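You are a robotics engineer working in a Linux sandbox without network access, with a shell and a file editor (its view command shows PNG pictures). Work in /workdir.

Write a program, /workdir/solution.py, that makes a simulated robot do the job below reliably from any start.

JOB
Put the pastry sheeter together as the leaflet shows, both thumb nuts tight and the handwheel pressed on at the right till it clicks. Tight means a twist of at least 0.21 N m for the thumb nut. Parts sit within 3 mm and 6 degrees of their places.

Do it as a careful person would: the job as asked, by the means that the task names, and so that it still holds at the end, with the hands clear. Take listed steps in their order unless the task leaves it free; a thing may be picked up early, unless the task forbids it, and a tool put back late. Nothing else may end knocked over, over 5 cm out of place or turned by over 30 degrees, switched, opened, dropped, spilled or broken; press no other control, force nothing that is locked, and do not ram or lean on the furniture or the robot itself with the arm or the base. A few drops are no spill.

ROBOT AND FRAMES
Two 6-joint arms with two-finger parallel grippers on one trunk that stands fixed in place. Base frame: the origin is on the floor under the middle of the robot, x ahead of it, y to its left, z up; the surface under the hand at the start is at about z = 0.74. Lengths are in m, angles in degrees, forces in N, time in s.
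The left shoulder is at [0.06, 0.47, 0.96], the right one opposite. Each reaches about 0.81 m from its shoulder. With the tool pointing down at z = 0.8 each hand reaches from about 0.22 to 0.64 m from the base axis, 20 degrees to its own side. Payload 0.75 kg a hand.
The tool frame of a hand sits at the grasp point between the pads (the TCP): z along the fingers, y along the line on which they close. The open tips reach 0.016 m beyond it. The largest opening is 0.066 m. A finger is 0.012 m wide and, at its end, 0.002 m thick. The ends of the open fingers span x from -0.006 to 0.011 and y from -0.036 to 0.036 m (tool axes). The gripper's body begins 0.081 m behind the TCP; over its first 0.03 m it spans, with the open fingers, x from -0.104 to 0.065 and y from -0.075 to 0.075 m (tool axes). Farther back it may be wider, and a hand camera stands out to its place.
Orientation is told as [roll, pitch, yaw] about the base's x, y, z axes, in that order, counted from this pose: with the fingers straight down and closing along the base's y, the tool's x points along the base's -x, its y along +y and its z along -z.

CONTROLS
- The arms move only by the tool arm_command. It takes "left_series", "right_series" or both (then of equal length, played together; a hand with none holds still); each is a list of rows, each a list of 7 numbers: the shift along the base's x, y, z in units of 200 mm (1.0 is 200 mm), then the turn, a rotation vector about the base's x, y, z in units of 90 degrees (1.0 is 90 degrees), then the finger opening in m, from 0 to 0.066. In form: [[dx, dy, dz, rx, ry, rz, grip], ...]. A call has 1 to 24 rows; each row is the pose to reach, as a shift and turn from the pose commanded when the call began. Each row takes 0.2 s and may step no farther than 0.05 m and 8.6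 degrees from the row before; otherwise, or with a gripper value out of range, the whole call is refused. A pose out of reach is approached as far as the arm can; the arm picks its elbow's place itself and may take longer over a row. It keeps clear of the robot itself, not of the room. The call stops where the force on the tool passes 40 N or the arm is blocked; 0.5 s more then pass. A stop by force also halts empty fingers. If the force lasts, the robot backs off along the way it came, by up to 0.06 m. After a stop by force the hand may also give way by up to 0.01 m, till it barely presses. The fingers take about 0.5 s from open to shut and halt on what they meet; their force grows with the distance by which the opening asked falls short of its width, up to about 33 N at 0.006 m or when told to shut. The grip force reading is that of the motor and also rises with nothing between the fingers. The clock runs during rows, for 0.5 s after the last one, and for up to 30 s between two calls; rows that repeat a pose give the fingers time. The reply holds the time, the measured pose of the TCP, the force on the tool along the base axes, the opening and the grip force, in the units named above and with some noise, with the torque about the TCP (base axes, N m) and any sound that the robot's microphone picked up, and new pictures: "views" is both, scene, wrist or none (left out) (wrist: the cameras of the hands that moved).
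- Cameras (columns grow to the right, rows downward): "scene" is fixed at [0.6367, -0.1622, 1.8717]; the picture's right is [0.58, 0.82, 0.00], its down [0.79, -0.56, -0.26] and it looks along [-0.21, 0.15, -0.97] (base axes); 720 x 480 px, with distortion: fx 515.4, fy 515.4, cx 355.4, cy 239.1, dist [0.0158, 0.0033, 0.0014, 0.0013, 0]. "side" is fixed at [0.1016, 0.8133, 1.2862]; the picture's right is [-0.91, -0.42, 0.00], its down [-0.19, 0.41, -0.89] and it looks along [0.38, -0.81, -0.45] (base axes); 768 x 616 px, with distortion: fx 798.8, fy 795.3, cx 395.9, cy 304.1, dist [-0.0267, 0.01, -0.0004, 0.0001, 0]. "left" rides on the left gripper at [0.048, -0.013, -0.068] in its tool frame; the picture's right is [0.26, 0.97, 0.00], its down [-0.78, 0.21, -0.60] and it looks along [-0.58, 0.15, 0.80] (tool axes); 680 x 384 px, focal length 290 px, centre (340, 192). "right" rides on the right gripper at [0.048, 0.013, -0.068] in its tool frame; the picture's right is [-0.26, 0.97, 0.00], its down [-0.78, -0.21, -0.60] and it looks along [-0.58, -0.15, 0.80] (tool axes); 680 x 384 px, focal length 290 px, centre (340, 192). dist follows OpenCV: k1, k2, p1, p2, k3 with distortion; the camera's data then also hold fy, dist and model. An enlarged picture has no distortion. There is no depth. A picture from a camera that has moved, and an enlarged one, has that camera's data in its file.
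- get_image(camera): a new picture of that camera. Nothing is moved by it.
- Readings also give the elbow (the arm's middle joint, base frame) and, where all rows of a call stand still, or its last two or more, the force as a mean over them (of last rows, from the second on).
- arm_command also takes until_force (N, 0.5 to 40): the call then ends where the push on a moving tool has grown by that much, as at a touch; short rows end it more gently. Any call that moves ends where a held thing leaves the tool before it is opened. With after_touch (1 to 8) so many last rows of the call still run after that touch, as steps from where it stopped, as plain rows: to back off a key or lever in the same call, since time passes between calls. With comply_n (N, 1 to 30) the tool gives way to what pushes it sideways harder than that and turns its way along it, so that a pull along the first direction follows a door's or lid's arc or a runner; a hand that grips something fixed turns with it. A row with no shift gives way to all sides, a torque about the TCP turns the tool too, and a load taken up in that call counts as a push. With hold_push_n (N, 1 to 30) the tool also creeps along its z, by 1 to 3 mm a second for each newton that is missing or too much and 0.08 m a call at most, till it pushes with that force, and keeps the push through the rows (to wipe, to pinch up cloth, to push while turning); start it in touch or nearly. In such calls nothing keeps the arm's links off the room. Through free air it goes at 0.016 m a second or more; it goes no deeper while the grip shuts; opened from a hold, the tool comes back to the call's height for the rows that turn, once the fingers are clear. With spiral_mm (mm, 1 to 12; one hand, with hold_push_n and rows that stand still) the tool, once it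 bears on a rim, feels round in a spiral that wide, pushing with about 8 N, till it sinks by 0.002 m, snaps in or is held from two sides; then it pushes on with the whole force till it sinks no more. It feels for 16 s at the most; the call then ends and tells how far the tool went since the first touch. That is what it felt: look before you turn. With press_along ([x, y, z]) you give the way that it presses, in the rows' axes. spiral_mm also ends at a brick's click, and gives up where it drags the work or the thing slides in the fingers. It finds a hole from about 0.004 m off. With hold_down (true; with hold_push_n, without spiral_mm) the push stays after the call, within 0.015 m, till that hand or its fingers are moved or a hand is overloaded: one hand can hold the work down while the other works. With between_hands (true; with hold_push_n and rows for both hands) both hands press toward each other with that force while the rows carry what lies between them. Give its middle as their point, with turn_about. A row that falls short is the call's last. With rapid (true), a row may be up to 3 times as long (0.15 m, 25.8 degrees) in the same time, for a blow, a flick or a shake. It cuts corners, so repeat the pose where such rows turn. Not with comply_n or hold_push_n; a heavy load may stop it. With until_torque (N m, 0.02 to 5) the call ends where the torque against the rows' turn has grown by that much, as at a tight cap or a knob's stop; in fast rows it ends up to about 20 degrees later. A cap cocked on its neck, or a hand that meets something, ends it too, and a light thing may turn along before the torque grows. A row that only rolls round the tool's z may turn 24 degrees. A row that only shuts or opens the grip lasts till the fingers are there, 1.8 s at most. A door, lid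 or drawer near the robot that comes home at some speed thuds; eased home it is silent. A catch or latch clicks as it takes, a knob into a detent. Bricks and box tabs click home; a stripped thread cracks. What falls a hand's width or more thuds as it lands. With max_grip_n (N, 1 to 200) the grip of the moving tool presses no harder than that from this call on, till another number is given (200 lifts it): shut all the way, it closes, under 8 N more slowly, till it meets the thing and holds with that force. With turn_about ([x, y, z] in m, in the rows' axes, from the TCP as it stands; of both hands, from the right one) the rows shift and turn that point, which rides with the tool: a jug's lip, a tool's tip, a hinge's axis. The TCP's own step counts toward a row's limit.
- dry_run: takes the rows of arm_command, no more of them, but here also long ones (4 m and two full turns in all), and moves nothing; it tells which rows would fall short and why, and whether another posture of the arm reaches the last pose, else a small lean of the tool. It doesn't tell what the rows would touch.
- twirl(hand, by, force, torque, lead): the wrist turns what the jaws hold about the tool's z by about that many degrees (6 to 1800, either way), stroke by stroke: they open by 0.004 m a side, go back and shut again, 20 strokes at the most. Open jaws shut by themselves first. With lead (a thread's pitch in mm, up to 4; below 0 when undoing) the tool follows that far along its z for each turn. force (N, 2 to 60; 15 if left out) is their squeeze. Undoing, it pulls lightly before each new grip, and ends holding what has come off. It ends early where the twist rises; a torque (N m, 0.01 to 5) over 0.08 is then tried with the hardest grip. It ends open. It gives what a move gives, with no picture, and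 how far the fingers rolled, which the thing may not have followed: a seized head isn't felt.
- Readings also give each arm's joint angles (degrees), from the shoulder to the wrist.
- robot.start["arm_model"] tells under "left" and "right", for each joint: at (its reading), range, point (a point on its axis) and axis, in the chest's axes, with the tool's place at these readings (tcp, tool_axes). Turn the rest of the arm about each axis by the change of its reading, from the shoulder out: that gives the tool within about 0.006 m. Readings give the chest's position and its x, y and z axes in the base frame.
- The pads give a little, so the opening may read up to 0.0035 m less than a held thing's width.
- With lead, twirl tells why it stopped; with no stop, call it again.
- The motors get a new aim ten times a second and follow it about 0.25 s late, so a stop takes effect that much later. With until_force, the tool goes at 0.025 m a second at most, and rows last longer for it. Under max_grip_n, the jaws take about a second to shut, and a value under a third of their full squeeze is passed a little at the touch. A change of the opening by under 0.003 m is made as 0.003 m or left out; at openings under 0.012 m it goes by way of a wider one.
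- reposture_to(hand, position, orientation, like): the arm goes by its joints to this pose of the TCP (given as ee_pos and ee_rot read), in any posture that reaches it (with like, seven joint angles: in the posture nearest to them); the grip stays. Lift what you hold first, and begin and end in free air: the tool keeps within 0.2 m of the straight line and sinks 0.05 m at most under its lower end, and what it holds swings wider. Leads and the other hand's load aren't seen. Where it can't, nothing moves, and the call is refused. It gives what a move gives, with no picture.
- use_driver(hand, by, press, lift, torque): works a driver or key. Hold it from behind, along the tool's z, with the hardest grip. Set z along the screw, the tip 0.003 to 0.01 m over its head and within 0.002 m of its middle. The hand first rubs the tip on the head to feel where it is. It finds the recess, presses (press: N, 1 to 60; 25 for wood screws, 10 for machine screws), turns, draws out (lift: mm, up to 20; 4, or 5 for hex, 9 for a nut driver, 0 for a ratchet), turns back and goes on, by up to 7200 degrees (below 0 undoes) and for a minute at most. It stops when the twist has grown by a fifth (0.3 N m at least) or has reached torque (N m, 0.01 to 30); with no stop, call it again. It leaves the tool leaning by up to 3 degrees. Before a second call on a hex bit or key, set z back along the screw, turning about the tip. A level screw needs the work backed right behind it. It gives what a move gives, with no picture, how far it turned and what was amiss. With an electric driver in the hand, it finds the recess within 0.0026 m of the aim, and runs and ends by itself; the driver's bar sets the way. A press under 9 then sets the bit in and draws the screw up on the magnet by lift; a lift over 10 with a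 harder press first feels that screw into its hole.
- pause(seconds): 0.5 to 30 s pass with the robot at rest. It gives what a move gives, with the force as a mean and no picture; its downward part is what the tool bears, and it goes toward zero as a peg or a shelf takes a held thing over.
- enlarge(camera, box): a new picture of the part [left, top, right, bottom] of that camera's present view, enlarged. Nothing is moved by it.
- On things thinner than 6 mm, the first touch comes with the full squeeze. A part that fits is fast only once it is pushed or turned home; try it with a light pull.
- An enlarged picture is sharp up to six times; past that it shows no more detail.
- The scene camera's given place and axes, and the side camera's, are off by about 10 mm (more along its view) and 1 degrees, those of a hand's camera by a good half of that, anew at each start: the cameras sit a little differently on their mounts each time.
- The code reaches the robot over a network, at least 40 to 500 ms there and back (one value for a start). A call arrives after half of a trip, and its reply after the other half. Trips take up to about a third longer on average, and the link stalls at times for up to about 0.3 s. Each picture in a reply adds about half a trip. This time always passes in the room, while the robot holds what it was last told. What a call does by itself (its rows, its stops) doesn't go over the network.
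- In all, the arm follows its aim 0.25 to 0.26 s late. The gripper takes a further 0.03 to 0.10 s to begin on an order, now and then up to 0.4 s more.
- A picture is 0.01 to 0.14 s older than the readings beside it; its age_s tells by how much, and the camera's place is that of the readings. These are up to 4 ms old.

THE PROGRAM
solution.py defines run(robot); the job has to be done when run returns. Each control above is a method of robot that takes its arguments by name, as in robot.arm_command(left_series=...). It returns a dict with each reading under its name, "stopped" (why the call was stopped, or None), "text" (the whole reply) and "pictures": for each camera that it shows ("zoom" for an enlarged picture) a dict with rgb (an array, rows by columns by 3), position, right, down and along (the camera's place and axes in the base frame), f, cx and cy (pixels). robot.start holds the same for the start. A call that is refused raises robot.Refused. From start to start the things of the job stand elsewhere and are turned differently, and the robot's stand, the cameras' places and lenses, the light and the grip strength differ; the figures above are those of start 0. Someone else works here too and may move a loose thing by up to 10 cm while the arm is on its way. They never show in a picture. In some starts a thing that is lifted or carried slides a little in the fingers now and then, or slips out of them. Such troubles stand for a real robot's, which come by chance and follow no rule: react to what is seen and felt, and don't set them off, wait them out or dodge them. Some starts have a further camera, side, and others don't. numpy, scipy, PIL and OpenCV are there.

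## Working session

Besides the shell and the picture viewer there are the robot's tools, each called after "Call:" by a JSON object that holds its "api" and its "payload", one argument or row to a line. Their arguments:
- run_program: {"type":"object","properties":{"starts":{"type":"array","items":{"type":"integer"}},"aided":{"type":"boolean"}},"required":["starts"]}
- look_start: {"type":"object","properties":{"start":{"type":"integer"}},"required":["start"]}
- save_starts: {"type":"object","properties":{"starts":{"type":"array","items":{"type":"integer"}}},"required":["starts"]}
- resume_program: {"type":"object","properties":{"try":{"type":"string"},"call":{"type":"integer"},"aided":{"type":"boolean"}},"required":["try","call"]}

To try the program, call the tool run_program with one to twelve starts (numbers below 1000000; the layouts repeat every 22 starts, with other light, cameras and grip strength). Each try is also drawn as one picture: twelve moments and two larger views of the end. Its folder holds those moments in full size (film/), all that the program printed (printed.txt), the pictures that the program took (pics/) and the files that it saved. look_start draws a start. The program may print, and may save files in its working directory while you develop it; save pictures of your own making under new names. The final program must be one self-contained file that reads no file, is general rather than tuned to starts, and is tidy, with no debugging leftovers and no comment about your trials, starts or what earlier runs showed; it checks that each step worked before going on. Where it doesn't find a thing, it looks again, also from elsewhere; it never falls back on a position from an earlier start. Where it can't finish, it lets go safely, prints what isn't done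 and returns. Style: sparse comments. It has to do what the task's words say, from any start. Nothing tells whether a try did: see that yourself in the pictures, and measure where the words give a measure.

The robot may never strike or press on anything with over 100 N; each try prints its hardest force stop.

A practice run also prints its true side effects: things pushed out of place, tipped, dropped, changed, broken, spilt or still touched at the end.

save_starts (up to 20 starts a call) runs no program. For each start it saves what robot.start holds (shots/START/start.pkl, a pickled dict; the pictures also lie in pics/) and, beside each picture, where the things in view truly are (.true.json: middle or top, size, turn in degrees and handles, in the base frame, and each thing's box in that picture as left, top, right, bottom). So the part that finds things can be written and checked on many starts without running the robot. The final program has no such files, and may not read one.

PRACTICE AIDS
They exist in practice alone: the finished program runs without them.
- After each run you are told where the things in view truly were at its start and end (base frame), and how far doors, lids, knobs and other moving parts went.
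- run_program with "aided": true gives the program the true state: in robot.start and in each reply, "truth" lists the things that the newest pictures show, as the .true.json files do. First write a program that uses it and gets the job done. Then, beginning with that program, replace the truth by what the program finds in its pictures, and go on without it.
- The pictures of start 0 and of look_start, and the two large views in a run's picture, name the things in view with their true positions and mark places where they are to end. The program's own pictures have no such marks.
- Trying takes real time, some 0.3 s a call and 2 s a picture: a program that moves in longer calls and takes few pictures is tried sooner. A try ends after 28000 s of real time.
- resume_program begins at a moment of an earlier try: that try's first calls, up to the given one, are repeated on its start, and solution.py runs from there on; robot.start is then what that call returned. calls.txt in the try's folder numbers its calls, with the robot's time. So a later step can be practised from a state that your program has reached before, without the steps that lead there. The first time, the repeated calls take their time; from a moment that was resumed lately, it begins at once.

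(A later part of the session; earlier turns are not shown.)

View /workdir/v/a.png

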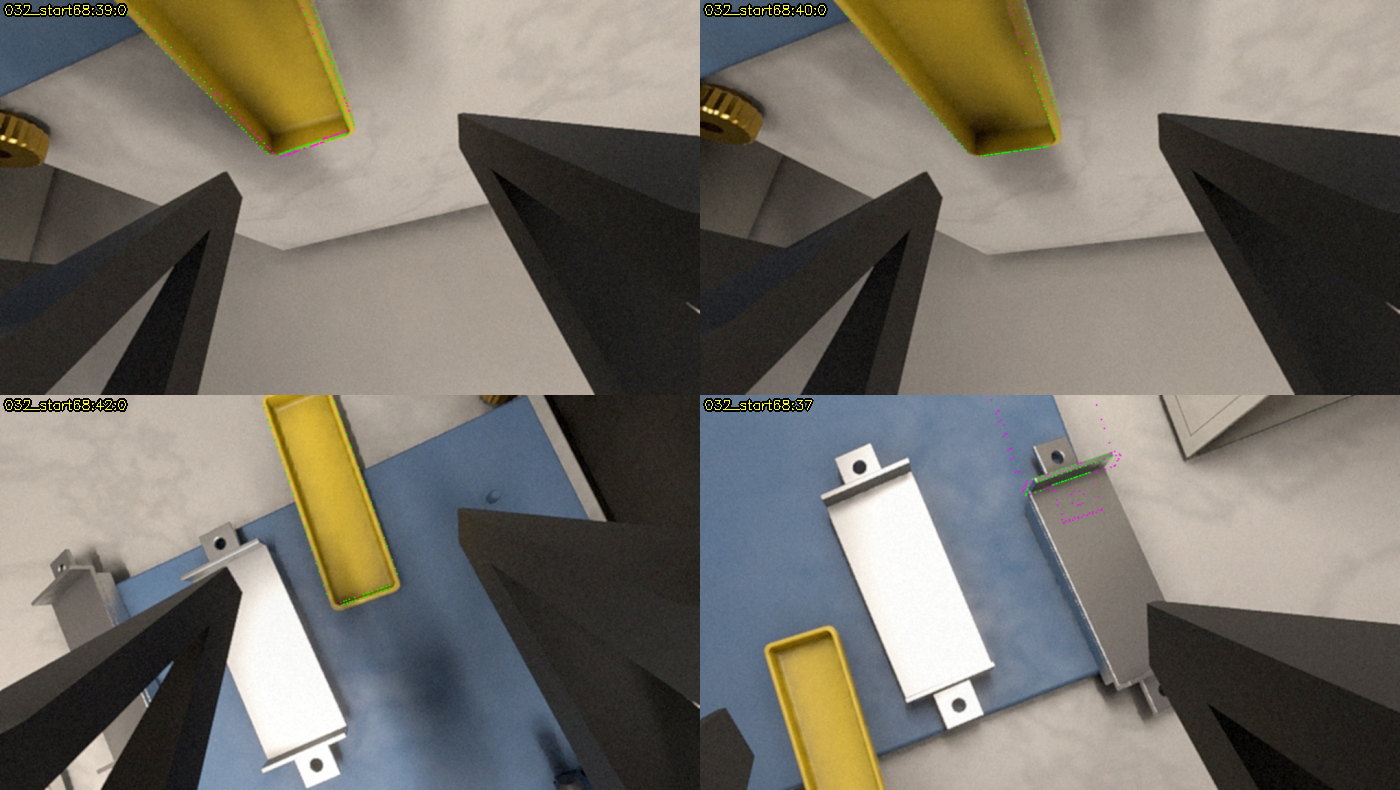

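```bash
cd /workdir && wc -l src/*.py
```

```text
    93 src/00_math.py
    27 src/05_dbg.py
   165 src/10_shape.py
   261 src/20_vision.py
   134 src/30_kin.py
    61 src/35_hand.py
   288 src/40_parts.py
    55 src/50_terrain.py
   379 src/60_arm.py
   256 src/70_find.py
   172 src/80_cell.py
   248 src/85_plan.py
   216 src/88_handling.py
   284 src/90_job.py
  2639 total
```

```bash
cd /workdir && cat src/90_job.py
```

```text
# ---------------------------------------------------------------- the job

PITCH = 1.25 * MM
TIGHT = 0.24
PATIENCE = 8


class Fitting:
    """A held part on its way into its seat; heights are distances still to go."""

    def __init__(self, arm, hold):
        self.arm, self.hold, self.seat, self.bias = arm, hold, hold.seat, np.zeros(3)

    def tool(self, height, lean=0.0):
        return pose(self.bias + self.seat.lean * lean - self.seat.way * height) @ self.hold.T @ inv(self.arm.load.T)

    def height(self):
        ends = self.seat.kind.ends
        return ((apply(self.hold.T, ends) - apply(self.arm.tool @ self.arm.load.T, ends)) @ self.seat.way).max()

    def aim_off(self):
        """Shifts the aim against the way that the part has strayed from the seat's axis."""
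        stray = offset(self.arm.tool @ self.arm.load.T, self.hold.T)[:3]
        self.bias = np.clip(-0.5 * stray, -1.2 * MM, 1.2 * MM) * (np.abs(self.seat.way + self.seat.lean / MM) < 0.5)

    def error(self): #DBG
        return offset(self.arm.tool @ self.arm.load.T, self.hold.T) / UNITS #DBG

    def poise(self, height, lean):
        """Stops short of a gate, with the arm's heading right; the other joints move on the way in."""
        for _ in range(3):
            path = self.arm.trace([self.tool(height, lean)])
            self.arm.follow(path, 0.011)
            log('  above', self.error()) #DBG
            if abs(self.arm.q[0] - path[-1][0]) < 0.07 * DEG:
                break


class Job(Handling):

    def align(self, arm, seat, thorough=False):
        """Measures the sheeter and the held part in one shot, or the sheeter from aside if it is hidden."""
        shot = arm.shoot(np.vstack([arm.load_box(), arm.load_box() + seat.way * 0.03]))
        if arm.sight(shot, [FRAME], self.bodies()) < 150 and thorough and self.peek(arm, shot):
            shot = arm.shoot(arm.load_box())
        self.feel_steady(arm, shot)

    def peek(self, arm, shot):
        """Steps aside to where the load hides least of the sheeter, sights that and comes back."""
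        here, terrain, vantages = arm.tool, self.terrain(), []
        for step in itertools.product((-0.06, 0, 0.06), (-0.08, 0, 0.08), [0.025]):
            T = moved(here, np.array(step))
            if arm.postures(T[None])[1][0] < 4 and terrain.clearance(arm.outline(moved(T, -0.02 * Z), arm.opening)) == 4:
                aside = Shot(T @ arm.model.mount, shot.views[:1], shot.riders)
                vantages.append((len(aside.visible(shot.views[0], FRAME, self.bodies())[0]), T))
        if vantages:
            arm.line(moved(here, 0.012 * Z), max(vantages, key=lambda v: v[0])[1], pace=0.02)
            arm.sight(arm.shoot(FRAME.shape.vertices), [FRAME], self.bodies())
            arm.line(moved(here, 0.012 * Z), pace=0.02)
        return bool(vantages)

    def enter(self, fitting, gate):
        """Tries the part against the guides, lightly, until it slips in between them."""
        arm, seat = fitting.arm, fitting.seat
        inside = max(gate - 7 * MM, fitting.hold.release - 3 * MM)
        fresh = fitting.height() < gate + 0.05
        for attempt in range(6):
            fitting.poise(gate + 6 * MM + 5 * norm(seat.lean), -2)
            if not fresh:
                self.align(arm, seat)
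                if norm(np.cross(offset(fitting.tool(0, -2), arm.tool)[:3], seat.way)) > 1.2 * MM:
                    fitting.poise(gate + 6 * MM + 5 * norm(seat.lean), -2)
            ramp = []
            if seat.lean.any():
                arm.line(fitting.tool(gate + 3.5 * MM, -2), pace=0.004, free=False)
                ramp = [fitting.tool(gate + 1.5 * MM, 1.2)]
            arm.line(*ramp, fitting.tool(inside, 0.8), pace=0.004, free=False)
            log('  peck ', fitting.error()) #DBG
            if seat.kind.long:
                self.feel(arm, arm.shoot(arm.load_box()), True)
            if fitting.height() < gate - 2.5 * MM:
                fitting.bias = np.zeros(3)
                return
            fitting.aim_off()
            if norm(offset(fitting.tool(0), fitting.hold.tool)[3:]) > 8 * DEG:
                raise Trouble(f'the {seat.label} has turned in the fingers')
            arm.line(moved(arm.tool, -0.008 * seat.way), fitting.tool(gate + 0.012 + 5 * norm(seat.lean), -2))
            fresh = attempt % 3 != 1
        raise Trouble(f'the {seat.label} does not enter')

    def slide_in(self, fitting):
        arm, seat = fitting.arm, fitting.seat
        for gate in seat.gates:
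            self.enter(fitting, gate)
        if seat.label in STOP_AT: raise Halt() #DBG
        depth, aim = max(fitting.hold.release, seat.short), min(fitting.hold.release, fitting.height())
        fitting.bias = seat.snug * np.sign((fitting.hold.T[:3, 2] * X).round(2))
        for push in (0, 5, 12, 20):
            arm.line(fitting.tool(aim - push * MM), pace=0.004 if seat.short else 0.008, free=False)
            log('  down ', push, fitting.error()) #DBG
            if fitting.height() < depth + 2 * MM:
                return
        if fitting.height() > min(depth + 6 * MM, seat.gates[-1] - 3 * MM):
            raise Trouble(f'the {seat.label} sticks on the way in')

    def insert(self, arm, hold):
        seat, fitting = hold.seat, Fitting(arm, hold)
        clear = seat.gates[0] + 0.014
        arm.hover(fitting.tool(clear), self.terrain())
        self.align(arm, seat, True)
        arm.heard.clear()
        seat.failures.append((arm, hold.tool))
        try:
            self.slide_in(fitting)
        except Trouble:
            arm.line(moved(arm.tool, -seat.way * max(clear - fitting.height(), 0.005)), free=False)
            raise
        part = self.let_go(arm, hold.opening)
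        part.seat = seat
        self.inspect(arm, part, not seat.short or arm.clicked and not seat.screwed)

    def measure(self, shots, part, home):
        """Fits a part that was left at its seat. Returns the score, whether it sits right, and whether that is sure."""
        seat, others, best = part.seat, self.bodies(part), None
        gap = np.clip(seat.distance(part.T), 0, 0 if home else seat.gates[-1])
        expected = moved(seat.nearest(part.T), -seat.way * gap)
        for scale in (1, 3):
            part.T = expected
            prior = stiffness((1 + 2 * np.abs(seat.way)) * MM * scale, (2 + 10 * seat.axle) * DEG * scale)
            located = search(part, shots, [part], others, prior, 0.7 * MM * scale ** 0.5, 600 * scale, 2, 4)
            if best is None or located.score > best.score + 0.05:
                best = located
            if best.score > 0.65:
                break
        part.T = best.T
        seated = seat.nearest(part.T)
        gap = np.clip(seat.distance(part.T), 0, 0 if home else seat.gates[-1] - 5.5 * MM)
        middle = part.shape.centre * (not seat.short)
        shift = norm(apply(part.T, middle) - apply(seated, middle) + seat.way * gap)
        slant, spread = norm(offset(part.T, seated)[3:]), np.sqrt(np.trace(np.linalg.inv(best.information)[:3, :3]))
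        log(f' inspect {seat.label} {best.score:.2f} n {best.count}', offset(part.T, seated) / UNITS, 'sd', np.sqrt(np.diag(np.linalg.inv(best.information))) / UNITS) #DBG
        keep('inspect', shots[-1], [part], others) #DBG
        shifted = shift > (2.4 if home or seat.screwed else 4) * MM
        tilted = slant > (3.5 if not seat.short else 5.5 if home else 10 if seat.screwed else 15) * DEG
        return best.score, best.score > 0.45 and not shifted and not tilted, shift + 2 * spread < 3 * MM

    def inspect(self, arm, part, home):
        """Makes sure that a part is at home in its seat, or else that it is well on its way."""
        seat, shots = part.seat, []

        def rating(camera):
            sights = [unit(part.centre - T[:3, 3]) for T in [camera] + [s.T for s in shots]]
            aside = Shot(camera, shots[0].views[:1], shots[0].riders)
            seen = len(aside.visible(aside.views[0], part, self.bodies(), 2)[0])
            return np.log(seen + 1) + 2 * norm(np.cross(sights[0], seat.way)) + norm(np.cross(sights[0], sights[1:]), axis=1).min()

        while arm:
            shots.append(arm.shoot(apply(seat.nearest(part.T), part.shape.vertices)))
            arm.sight(shots[-1], [FRAME], self.bodies())
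            score, right, sure = self.measure(shots, part, home)
            if right and (sure or len(shots) > 1) or len(shots) > 2:
                break
            arm = self.look_at(part.centre, rating=rating)
        if not right:
            part.seat = None
            if score < 0.45:
                self.parts.remove(part)
            raise Trouble(f'the {seat.label} does not sit right')
        seat.done = home

    def twist(self, arm, tools, axis):
        """The twist that a nut holds out in a slow stroke, less the friction of the arm's joints."""
        arm.set_grip(0.04)
        arm.line(*tools[::-1], pace=0.02)
        readings = []
        for k in range(1, 13):
            arm.line(moved(tools[0], np.r_[0, 0, 0, -4 * k * DEG * Z], axis), free=False)
            readings.append(arm.wrench(axis)[1][2])
            if k == 3:
                arm.set_grip(0)
        arm.set_grip(0.04)
        log('  twists', np.array(readings)) #DBG
        return np.mean(sorted(readings)[-2:]) - np.mean(readings[:3])

    def screw(self, nut):
        """Turns a nut down its stud until the pads slip on it."""
        seat = nut.seat
        arm, tools = widest_stroke(self, nut, seat)
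        axis, height = seat.T[:3, 3], np.clip(seat.distance(nut.T), 0, seat.short + 1 * MM)
        gain, twists = PITCH * (len(tools) - 1) / 48, []
        self.take_turn(arm)
        arm.go(backed_off(moved(tools[-1], height * Z)), self.terrain(), 0.04)
        arm.sight(arm.shoot(), [FRAME], self.bodies())
        arm.reach(moved(tools[-1], height * Z), 2 * MM)
        while height > -1.5 * MM and not (len(twists) > 5 and min(twists[-2:]) > np.median(twists) + 0.1):
            height -= gain
            poses, path = pose(max(height, 0) * Z) @ tools, [arm.q]
            for T in poses[::-1]:
                path.insert(0, arm.readings(T, path[0]))
            arm.stroke(path[:-1], 0.04)
            if not arm.spans(28.5 * MM):
                break
            nut.T = moved(seat.T, max(height, 0) * Z)
            twists.append(arm.wrench(axis)[1][2])
        log(f'  strokes {len(twists)} h {height/MM:.1f} op {arm.opening/MM:.1f}', np.array(twists)) #DBG
        twist = self.twist(arm, poses, axis)
        arm.line(backed_off(arm.tool))
        self.follow_sheeter()
        self.inspect(arm, nut, twist > TIGHT)
        if not seat.done:
            raise Trouble(f'the {seat.label} holds only {twist:.2f} N m')
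        print(f'The {seat.label} holds {twist:.2f} N m.')

    def press_home(self, wheel):
        """Presses on the middle of the wheel, harder step by step, until it clicks."""
        (arm, T), way = pressing_pose(self, wheel), wheel.seat.way
        self.take_turn(arm)
        arm.go(moved(T, -0.045 * way), self.terrain(), 0)
        arm.sight(arm.shoot(), [FRAME], self.bodies())
        arm.reach(moved(T, -6 * MM * way), 2 * MM)
        arm.heard.clear()
        try:
            arm.line(moved(T, (wheel.seat.distance(wheel.T) - wheel.seat.short) * way), pace=0.004, free=False)
            for force in range(3, 37, 3):
                arm.press(moved(T, way * max(offset(arm.tool, T)[:3] @ way, 0)), force * way)
                if arm.clicked or norm(np.cross(offset(arm.tool, T)[:3], way)) > 7 * MM:
                    break
        finally:
            arm.line(arm.tool, moved(T, -0.045 * way), free=False, grip=0)
        self.follow_sheeter()
        self.inspect(arm, wheel, arm.clicked)
        if not wheel.seat.done:
            raise Trouble('the handwheel has not clicked')
        print('The handwheel has clicked.')

    def advance(self, seat):
        """Takes the next step towards filling a seat."""
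        self.follow_sheeter()
        for part in self.parts:
            if part.seat is seat and seat.short:
                return self.screw(part) if seat.screwed else self.press_home(part)
            if part.seat is seat:
                return self.inspect(self.look_at(part.centre), part, True)
        arm = next((a for a in self.arms if a.load), None)
        if not arm:
            return self.fetch(seat)
        move = plan(self, arm.load, seat, arm) if arm.load.kind is seat.kind else None
        return self.insert(arm, move.end) if move and move.end.seat else self.set_down(arm, move)

    def fill(self, seat):
        troubles, upset = [], False
        for _ in range(40):
            log('==', seat.label) #DBG
            try:
                if upset:
                    upset = False
                    self.recover()
                upset = True
                self.advance(seat)
                upset = False
            except Trouble as trouble:
                log('TROUBLE', trouble) #DBG
                troubles.append(trouble)
            checkpoint(self) #DBG
            if seat.done:
                return
            if len(troubles) > PATIENCE:
                raise troubles[-1]
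        raise Trouble(f'the {seat.label} gets no nearer to its place')


def run(robot):
    job = Job(robot)
    try:
        job.set_up()
        job.find(*job.kinds.values())
        checkpoint(job) #DBG
        for seat in job.seats:
            job.fill(seat)
    except (Trouble, robot.Refused) as trouble:
        print(f'Giving up: {trouble}.')
    job.stand_back()
    undone = [seat.label for seat in job.seats if not seat.done]
    print(f'Not done: {", ".join(undone)}.' if undone else 'The sheeter is put together.')
```

```bash
cd /workdir && cat src/60_arm.py
```

```text
# ---------------------------------------------------------------- one arm

class Trouble(Exception):
    """A step did not go as planned."""


class Arm:
    """Moves the tool to world poses, making up for the sag and dead band of each joint."""

    BAND = np.array([0.19, 0.5, 0.41, 0.15, 0.22, 0.2]) * DEG
    JITTER = np.array([0.1, 0.15, 0.22, 0.15, 0.19, 0.19]) * DEG
    DROOP = np.array([0, 0.185, 0.102, 0.75, 0.4, 0]) * DEG
    YIELD = np.array([0.37, 0.15, 0.2, 0.7, 0.6, 1.5]) * DEG
    STALL, LIFTS = 13.0, 11.6
    PARKED = np.array([-30, -40, 130, 0, 65, 0]) * DEG

    def __init__(self, robot, side, base):
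        start = robot.start
        self.robot, self.side, self.chain = robot, side, Chain(start, side)
        self.nominal = inv(read_pose(start, side)) @ camera_pose(start['pictures'][side])
        self.model = Calibration(self.chain, base, self.nominal)
        self.view, self.heard = View(start['pictures'][side]), []
        self._read(start)
        self.aim, self.grip = self.q.copy(), WIDE
        self.sag, self.band = np.zeros((2, 6))
        self.unsure = np.array([np.eye(2) * (0.5 * j) ** 2 for j in self.JITTER])
        self.fix, self.load, self.width, self.adrift = np.eye(4), None, 0, True

    def _read(self, reply):
        q = np.array(reply[self.side + '_joint angles'])[JOINTS] * DEG
        finer = self.chain.solve(read_pose(reply, self.side), q)
        self.q = q if finer is None or np.abs(finer - q).max() > 2 * DEG else finer
        self.opening, self.reply = reply[self.side + '_opening'], reply
        self.heard += [line for line in reply.get('text', '').splitlines() if line.startswith('heard')]

    @property
    def clicked(self):
        return any(word in line for line in self.heard for word in ('snap', 'click'))

    @property
    def tool(self):
        return self.fix @ self.model.tool(self.q)

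    @property
    def parked(self):
        return np.abs(self.q - self.PARKED).max() < 8 * DEG

    @property
    def weight(self):
        return self.load.kind.weight if self.load else 0.0

    @property
    def shoulder(self):
        return apply(self.model.base, self.chain.points[1])

    def burden(self, qs, weight):
        """The torque on the shoulder in each posture, with that weight in the hand."""
        qs = np.atleast_2d(qs) + self.model.bias
        wrist, tool = np.moveaxis(self.chain.carry(qs, np.outer((-0.2, 0), Z)) - self.chain.points[1], 1, 0)[..., :2]
        return (2.65 * np.sin(qs[:, 1] + 11 * DEG) + 9.6 * norm(wrist, axis=1)
                + (2.9 + weight) * (tool * unit(wrist)).sum(1))

    def postures(self, poses, weight=0.0):
        """Readings for many tool poses, and the cost of working in each; inf where it can't."""
        q, bend = self.chain.postures(inv(self.fix @ self.model.base) @ poses)
        q = q - self.model.bias
        reserve = self.STALL - self.burden(q, max(weight, self.weight))
        strain = np.array([(55 - bend / DEG) / 20, (30 - q[:, 4] / DEG) / 12, (np.abs(q[:, 3]) / DEG - 70) / 30,
                           (20 - self.chain.slack(q) / DEG) / 10, (bend / DEG - 115) / 10, (26 - bend / DEG) / 5,
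                           (2.4 - reserve) / 0.6])
        able = (bend > 10 * DEG) & (q[:, 4] > 10 * DEG) & (np.abs(q[:, 3]) < 125 * DEG) \
            & (self.chain.slack(q) > 4 * DEG) & (reserve > 0.2)
        near = able & (apply(inv(self.model.base), poses[:, :3, 3])[:, 0] < 0.34)
        if near.any():
            able[near] = ~self.barred(q[near])
        return q, np.where(able, (np.maximum(strain, 0) ** 2).sum(0), np.inf)

    def barred(self, qs):
        """Which postures the robot refuses for bringing the hand too close to its trunk."""
        points = self.chain.carry(qs, OPEN_HAND)
        return ((points[..., 0] < 0.182) & (np.abs(points[..., 1]) < 0.604) & (points[..., 2] < 0.834)).any(1)

    def forearm(self, T):
        """Points under the forearm when the tool is at T."""
        wrist, shoulder = apply(T, -0.2 * Z), self.shoulder
        beside = 0.03 * unit(np.cross(Z, shoulder - wrist))
        line = wrist + np.outer(np.arange(0, 0.3, 0.012), unit(shoulder - wrist)) - 0.035 * Z
        return np.vstack([line - beside, line, line + beside])

    def outline(self, T, opening):
        """Points all over the hand, its load and the forearm."""
        points = [apply(T, hand_points(opening)), self.forearm(T)]
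        if self.load:
            points.append(apply(T @ self.load.T, self.load.kind.skin))
        return np.vstack(points)

    def send(self, aims, grips, **options):
        """Plays commanded joint angles and openings, a row each."""
        aims, grips = list(aims), list(grips)
        while aims:
            origin, steps = self.chain.forward(self.aim)[0], [np.zeros(6)]
            while len(steps) <= min(len(aims), 24) and norm(steps[-1][3:]) < 150 * DEG:
                k = len(steps) - 1
                step = offset(self.chain.forward(aims[k])[0], origin)
                if norm((step - steps[k])[3:]) < 8.5 * DEG and norm((step - steps[k])[:3]) < 0.049:
                    steps.append(step)
                else:
                    aims.insert(k, (aims[k] + (aims[k - 1] if k else self.aim)) / 2)
                    grips.insert(k, grips[k])
            rows = [[*map(float, s[:3] / 0.2), *map(float, s[3:] / (90 * DEG)), float(np.clip(g, 0, WIDE))]
                    for s, g in zip(steps[1:], grips)]
            self._read(self.robot.arm_command(**{self.side + '_series': rows}, **options))
            self.aim, self.grip = aims[len(rows) - 1], grips[len(rows) - 1]
            aims, grips = aims[len(rows):], grips[len(rows):]
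            torques(self) #DBG
            if self.reply['stopped']:
                self.aim = self.q.copy()
                raise Trouble(f'the {self.side} arm was stopped: {self.reply["stopped"]}')

    def synchronise(self):
        """Makes the robot's commanded pose known again; rows are steps from it."""
        aim = self.q - self.play(self.q)[0] + self.sag
        T = self.chain.forward(aim)[0]
        angles = Rotation.from_matrix(T[:3, :3] @ DOWN).as_euler('xyz', degrees=True)
        try:
            self._read(self.robot.reposture_to(hand=self.side, position=T[:3, 3].tolist(),
                                               orientation=angles.tolist(), like=np.insert(aim / DEG, 2, 0).tolist()))
        except self.robot.Refused:
            return
        self.aim, self.sag, self.adrift = aim, np.zeros(6), False

    def play(self, q):
        """How far the joints hang from their commands in this posture, and their dead bands."""
        T, points, axes = self.chain.forward(q)

        def torque(place, weight, joints):
            return (axes * np.cross(place - points, -weight * Z)).sum(1) * (np.arange(6) < joints)

        own = (torque(0.35 * points[1] + 0.65 * points[2], 7.7, 2) + torque((points[2] + points[4]) / 2, 7.3, 3)
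               + torque(apply(T, -0.135 * Z), 8.8, 5))
        load = torque(apply(T @ self.load.T, self.load.shape.centre), self.load.kind.weight, 6) if self.load else 0
        drag = 0.08 * DEG * np.abs(own + load) * (np.arange(6) == 1)
        return self.sag + self.DROOP * own + self.YIELD * load, self.band + self.BAND + drag

    def leads(self, path, pace):
        """The commands that pull the joints along a path of readings, and the way each last moved."""
        aims, ways = [self.aim], None
        for a, b in zip(path, path[1:]):
            way = np.sign(b - a) * (np.abs(b - a) > 0.35 * self.JITTER)
            if ways is None or (way != ways).any():
                sag, band = self.play(a)
                aims += self._divide(aims[-1], a - sag + 0.8 * way * band, 0.04)
            sag, band = self.play(b)
            aims += self._divide(aims[-1], b - sag + way * band, pace)
            ways = way
        return aims[1:], ways

    def _divide(self, a, b, pace):
        poses = [self.chain.forward(q)[0] for q in np.linspace(a, b, 5)]
        steps = np.array([offset(B, A) for A, B in zip(poses, poses[1:])])
        rows = 4 * max(norm(steps[:, :3], axis=1).max() / pace, norm(steps[:, 3:], axis=1).max() / (7.8 * DEG))
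        # Near its limit the shoulder lifts only slowly.
        reserve = self.STALL - self.burden(np.linspace(a, b, 5), self.weight).max()
        if reserve < 2.6:
            rows = max(rows, (a[1] - b[1]) / (0.45 * DEG * max(reserve, 0.7)))
        return list(np.linspace(a, b, int(rows) + 2)[1:])

    def follow(self, path, pace, grip=None, free=True):
        """Goes through the readings in path; a free move, with no contact, teaches the friction model."""
        before, last = self.q, path[-2] if len(path) > 1 else self.q
        aims, ways = self.leads([self.q, *path], pace)
        aims += aims[-1:] * 2 * (pace > 0.015)
        self.send(aims, [self.grip if grip is None else grip] * len(aims))
        moves(self, before, path, aims, ways, free) #DBG
        if free:
            self._learn(ways * ((path[-1] - last) * ways > 2 * self.JITTER), np.abs(self.q - before).max())

    def stroke(self, path, opening):
        """Opens, goes back along a close-set path of readings, grips and follows it."""
        aims, grips = [], []
        for leg, grip in ((path[::-1], opening), (path, 0)):
            rows = [aims[-1] if aims else self.aim]
            for a, b in zip(leg, leg[1:]):
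                sag, band = self.play(b)
                rows.append(b - sag + np.sign(b - a) * band)
            aims += rows + rows[-1:] * (grip > 0)
            grips += [grip] * (len(aims) - len(grips))
        self.send(aims, grips)

    def press(self, T, force):
        """Bears on something with the fingertips while the tool stays at T: each joint is led by its share."""
        q = self.trace([T])[-1]
        tool, points, axes = self.chain.forward(q + self.model.bias)
        torque = (axes * np.cross(apply(tool, TIP) - points, force @ self.model.base[:3, :3])).sum(1)
        aims = self._divide(self.aim, q - self.play(q)[0] + self.YIELD * torque, 0.01)
        self.send(aims + aims[-1:], [self.grip] * (len(aims) + 1))
        log('  press', force, 'torque', torque, 'lead', (self.aim - self.q + self.play(q)[0]) / DEG, 'off', offset(self.tool, T) / UNITS) #DBG

    def wrench(self, point):
        """The force on the tool and its torque about a world point; both include the joints' friction."""
        R = self.model.base[:3, :3]
        force = R @ self.reply[self.side + '_contact_force']
        return force, R @ self.reply[self.side + '_moment'] + np.cross(self.tool[:3, 3] - point, force)

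    def _learn(self, ways, travel):
        self.unsure += (min(travel / (60 * DEG), 1) * 0.25 + 0.05) ** 2 * self.JITTER[:, None, None] ** 2 * np.eye(2)
        sag, band = self.play(self.q)
        surprises = self.q - self.aim - sag + ways * band
        if (np.abs(surprises) > 5 * self.JITTER + band * (ways == 0)).any():
            log('  adrift', surprises / DEG) #DBG
            self.adrift = True
        if np.abs(surprises).max() > 4 * DEG:
            self.synchronise()
            raise Trouble(f'the {self.side} arm fell short')
        surprises = np.clip(surprises, -3 * self.JITTER, 3 * self.JITTER)
        for i in np.flatnonzero(ways):
            h = np.array([1, -ways[i]])
            gain = self.unsure[i] @ h / (h @ self.unsure[i] @ h + self.JITTER[i] ** 2)
            self.sag[i] += gain[0] * surprises[i]
            self.band[i] = np.clip(self.band[i] + gain[1] * surprises[i], -0.5 * self.BAND[i], self.BAND[i])
            self.unsure[i] -= np.outer(gain, h @ self.unsure[i])

    def readings(self, T, near):
        q = self.model.joints(inv(self.fix) @ T, near)
        if q is None or self.chain.slack(q) < 2 * DEG or np.abs(q - near).max() > 40 * DEG:
            raise Trouble(f'the {self.side} arm cannot go straight there')
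        return q

    def trace(self, poses):
        """Readings along straight lines from the tool through the poses."""
        path, last = [self.q], self.tool
        for T in poses:
            step = offset(T, last)
            count = int(max(norm(step[:3]) / 0.02, norm(step[3:]) / (7 * DEG))) + 1
            for share in np.arange(1, count + 1) / count:
                path.append(self.readings(moved(last, step * share), path[-1]))
            last = T
        return path[1:]

    def line(self, *poses, pace=0.011, grip=None, free=True):
        self.follow(self.trace(poses), pace, grip, free)

    def reach(self, T, tolerance, tries=3, grip=None):
        """Goes straight to T through free air and corrects until it is within tolerance."""
        for _ in range(tries):
            error = offset(T, self.tool)
            if norm(error[:3]) + 0.03 * norm(error[3:]) < tolerance and grip in (None, self.grip):
                break
            self.line(T, grip=grip)
        return norm(offset(T, self.tool)[:3])

    def tuck(self, terrain):
        """Draws the load in by the elbow and the wrist alone, so that the shoulder can lift it."""
        steps = np.array([(0, 0, -elbow, -roll * self.q[3] / DEG, pitch, roll * self.q[3] / DEG) for elbow in range(0, 40, 3)
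                          for roll in (0, 0.5, 1) for pitch in range(0, 80, 8)]) * DEG
        steps = steps[(self.chain.slack(self.q + steps) > 6 * DEG) & ~self.barred(self.q + steps)]
        excess = np.maximum(self.burden(self.q + steps, self.weight) - self.LIFTS + 0.4, 0)
        for step in steps[np.argsort(norm(steps, axis=1) + 5 * excess)]:
            path = [self.q + step * [0, 0, 0.2, 0, 0, 0], self.q + step]
            if all(terrain.clearance(self.outline(self.model.tool(q), self.opening)) > 2 for q in np.linspace(*path, 8)):
                return self.follow(path, 0.02, free=False)

    def travel(self, goal, terrain, grip=None):
        """Swings to the readings goal, rising at the shoulder as far as the obstacles ask."""
        self.fix = np.eye(4)
        if self.burden(self.q, self.weight) > self.LIFTS and np.abs(goal - self.q).max() > 10 * DEG:
            self.tuck(terrain)
        opening = max(self.opening, grip or 0)
        up = -np.eye(6)[1] * DEG
        count = int(np.abs(goal - self.q).max() / (2.5 * DEG)) + 3
        shares, lifts = np.linspace(0, 1, count), np.zeros(count)
        for k, share in enumerate(shares):
            q = self.q + share * (goal - self.q)
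            spare = min(0.012, 0.02 * np.abs(goal - self.q).max() * min(share, 1 - share) / (6 * DEG) - 0.008)
            while (terrain.headroom(self.outline(self.model.tool(q), opening))[-1] < spare
                   or share > 0 and self.barred(q[None])[0]):
                q, lifts[k] = q + 1.5 * up, lifts[k] + 1.5
                if lifts[k] > 60:
                    raise Trouble(f'no free way for the {self.side} arm')
        lifts = np.maximum(lifts, np.maximum(np.r_[lifts[1:], 0], np.r_[0, lifts[:-1]]))
        ramps = np.array([(a, b) for a in range(0, 64, 1) for b in range(0, 64, 1)])
        fits = (ramps[:, :1] + np.outer(ramps[:, 1] - ramps[:, 0], shares) >= lifts).all(1)
        uphill = 1000 * (self.burden(goal, self.weight)[0] > self.LIFTS)
        first, last = min(ramps[fits], key=lambda r: r @ r + uphill * max((self.q - goal)[1] / DEG - r[0] + r[1], 0))
        path = [self.q + first * up] * (2 if first else 0) + [goal + last * up] * (2 if last else 0)
        self.follow(path + [goal], 0.04, grip)
        if self.adrift:
            self.synchronise()

    def go(self, T, terrain, grip=None):
        self.fix = np.eye(4)
        q, cost = self.postures(T[None])
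        if np.isinf(cost[0]):
            raise Trouble(f'out of reach for the {self.side} arm')
        self.travel(self.model.joints(T, q[0]) if cost[0] < 1 else q[0], terrain, grip)

    def above(self, T, terrain, margin=-1):
        """The tool's pose T, raised until the hand and its load are clear by that margin."""
        return moved(T, Z * max(0.002 - terrain.headroom(self.outline(T, self.opening))[margin], 0))

    def hover(self, T, terrain):
        """Goes as far above T as clears the obstacles, or as far as the arm reaches."""
        self.fix = np.eye(4)
        poses = np.linspace(self.above(T, terrain), T, 8)
        self.go(poses[np.isfinite(self.postures(poses)[1]).argmax()], terrain)

    def spans(self, width):
        return max(width - 4.5 * MM, 0.8 * MM) < self.opening < width + 2.5 * MM

        self.send([self.aim] * 2, [opening] * 2)

    def take(self, load, width):
        """Notes what the fingers hold: a part with its pose in the tool's frame, or None."""
        self.load, self.width = load, width
        self.unsure[:, 0, 0] += (0.4 * self.JITTER) ** 2

    def load_box(self):
        """World points of the held part, as far as it is near the fingers."""
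        points = apply(self.load.T, self.load.kind.skin)
        return apply(self.tool, points[norm(points - TIP, axis=1) < 0.06])

    def riders(self):
        back = inv(self.model.mount)
        bodies = [Body(finger_shape(self.opening), back, 'fingers', 1.5 * MM)]
        return bodies + ([Body(self.load.shape, back @ self.load.T, 'load', 1.5 * MM)] if self.load else [])

    def links(self):
        """The hand and the forearm, for what they hide from other cameras."""
        elbow, wrist = apply(self.model.base, self.chain.forward(self.q + self.model.bias)[1][2::2])
        return [Body(finger_shape(self.opening), self.tool, 'fingers', 2 * MM), Body(PALM, self.tool, 'palm', 2 * MM),
                Body(FOREARM, pose(wrist, swing(Z, elbow - wrist)), 'forearm', 7 * MM)]

    def shoot(self, *targets):
        """A picture from the hand, and a closer one of each group of world points."""
        picture = self.robot.get_image(camera=self.side)['pictures'][self.side]
        q = self.chain.solve(camera_pose(picture) @ inv(self.nominal), self.q)
        self.q = self.q if q is None else q
        shot = Shot(self.tool @ self.model.mount, [View(picture)], self.riders())
        for points in targets:
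            shot.views += close_up(self.robot, self.side, shot, points)
        return shot

    def sight(self, shot, landmarks, others, fresh=False):
        """Finds the camera among the landmarks and corrects the arm's model; returns the points seen."""
        shot.T = self.tool @ self.model.mount
        doubt = self.model.doubt(self.q)
        slopes = lever(shot.T, np.zeros(3))[:3]
        wrong = np.sqrt(np.linalg.eigvalsh(slopes @ doubt @ slopes.T)[-1])
        prior = np.linalg.inv(doubt * 1.5 + np.diag(np.repeat([1.0 * MM, 0.3 * DEG], 3) ** 2))
        if wrong > 2 * MM or fresh:
            located = search(shot, [shot], landmarks, others, prior, np.clip(wrong / 6, 1.5 * MM, 4 * MM))
        else:
            located = fit(shot, [shot], landmarks, others, 2.5 * MM, prior)
        log(f'  sight {self.side} wrong {wrong/MM:.1f} score {located.score:.2f} n {located.count}', #DBG
            offset(shot.T, self.model.camera(self.q)) / UNITS) #DBG
        keep('sight', shot, landmarks, others) #DBG
        if located.score < 0.4 or located.count < 40:
            shot.T = self.tool @ self.model.mount
            return 0
        if not self.load:
            self.model.learn(self.q, located)
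        self.fix = shot.T @ inv(self.model.camera(self.q))
        return located.count


def close_up(robot, camera, shot, points):
    """An enlarged view that shows the world points, unless it would show hardly more detail."""
    wide = shot.views[0]
    uv = np.clip(wide.project(apply(inv(shot.T), points)), 0, wide.size)
    share = max(((np.ptp(uv, axis=0) + 24) / wide.size).max(), 0.2)
    if share > 0.7:
        return []
    half = share * wide.size / 2
    centre = np.clip((uv.min(0) + uv.max(0)) / 2, half, wide.size - half)
    box = [int(round(v)) for v in (*(centre - half), *(centre + half))]
    return [View(robot.enlarge(camera=camera, box=box)['pictures']['zoom'])]
```

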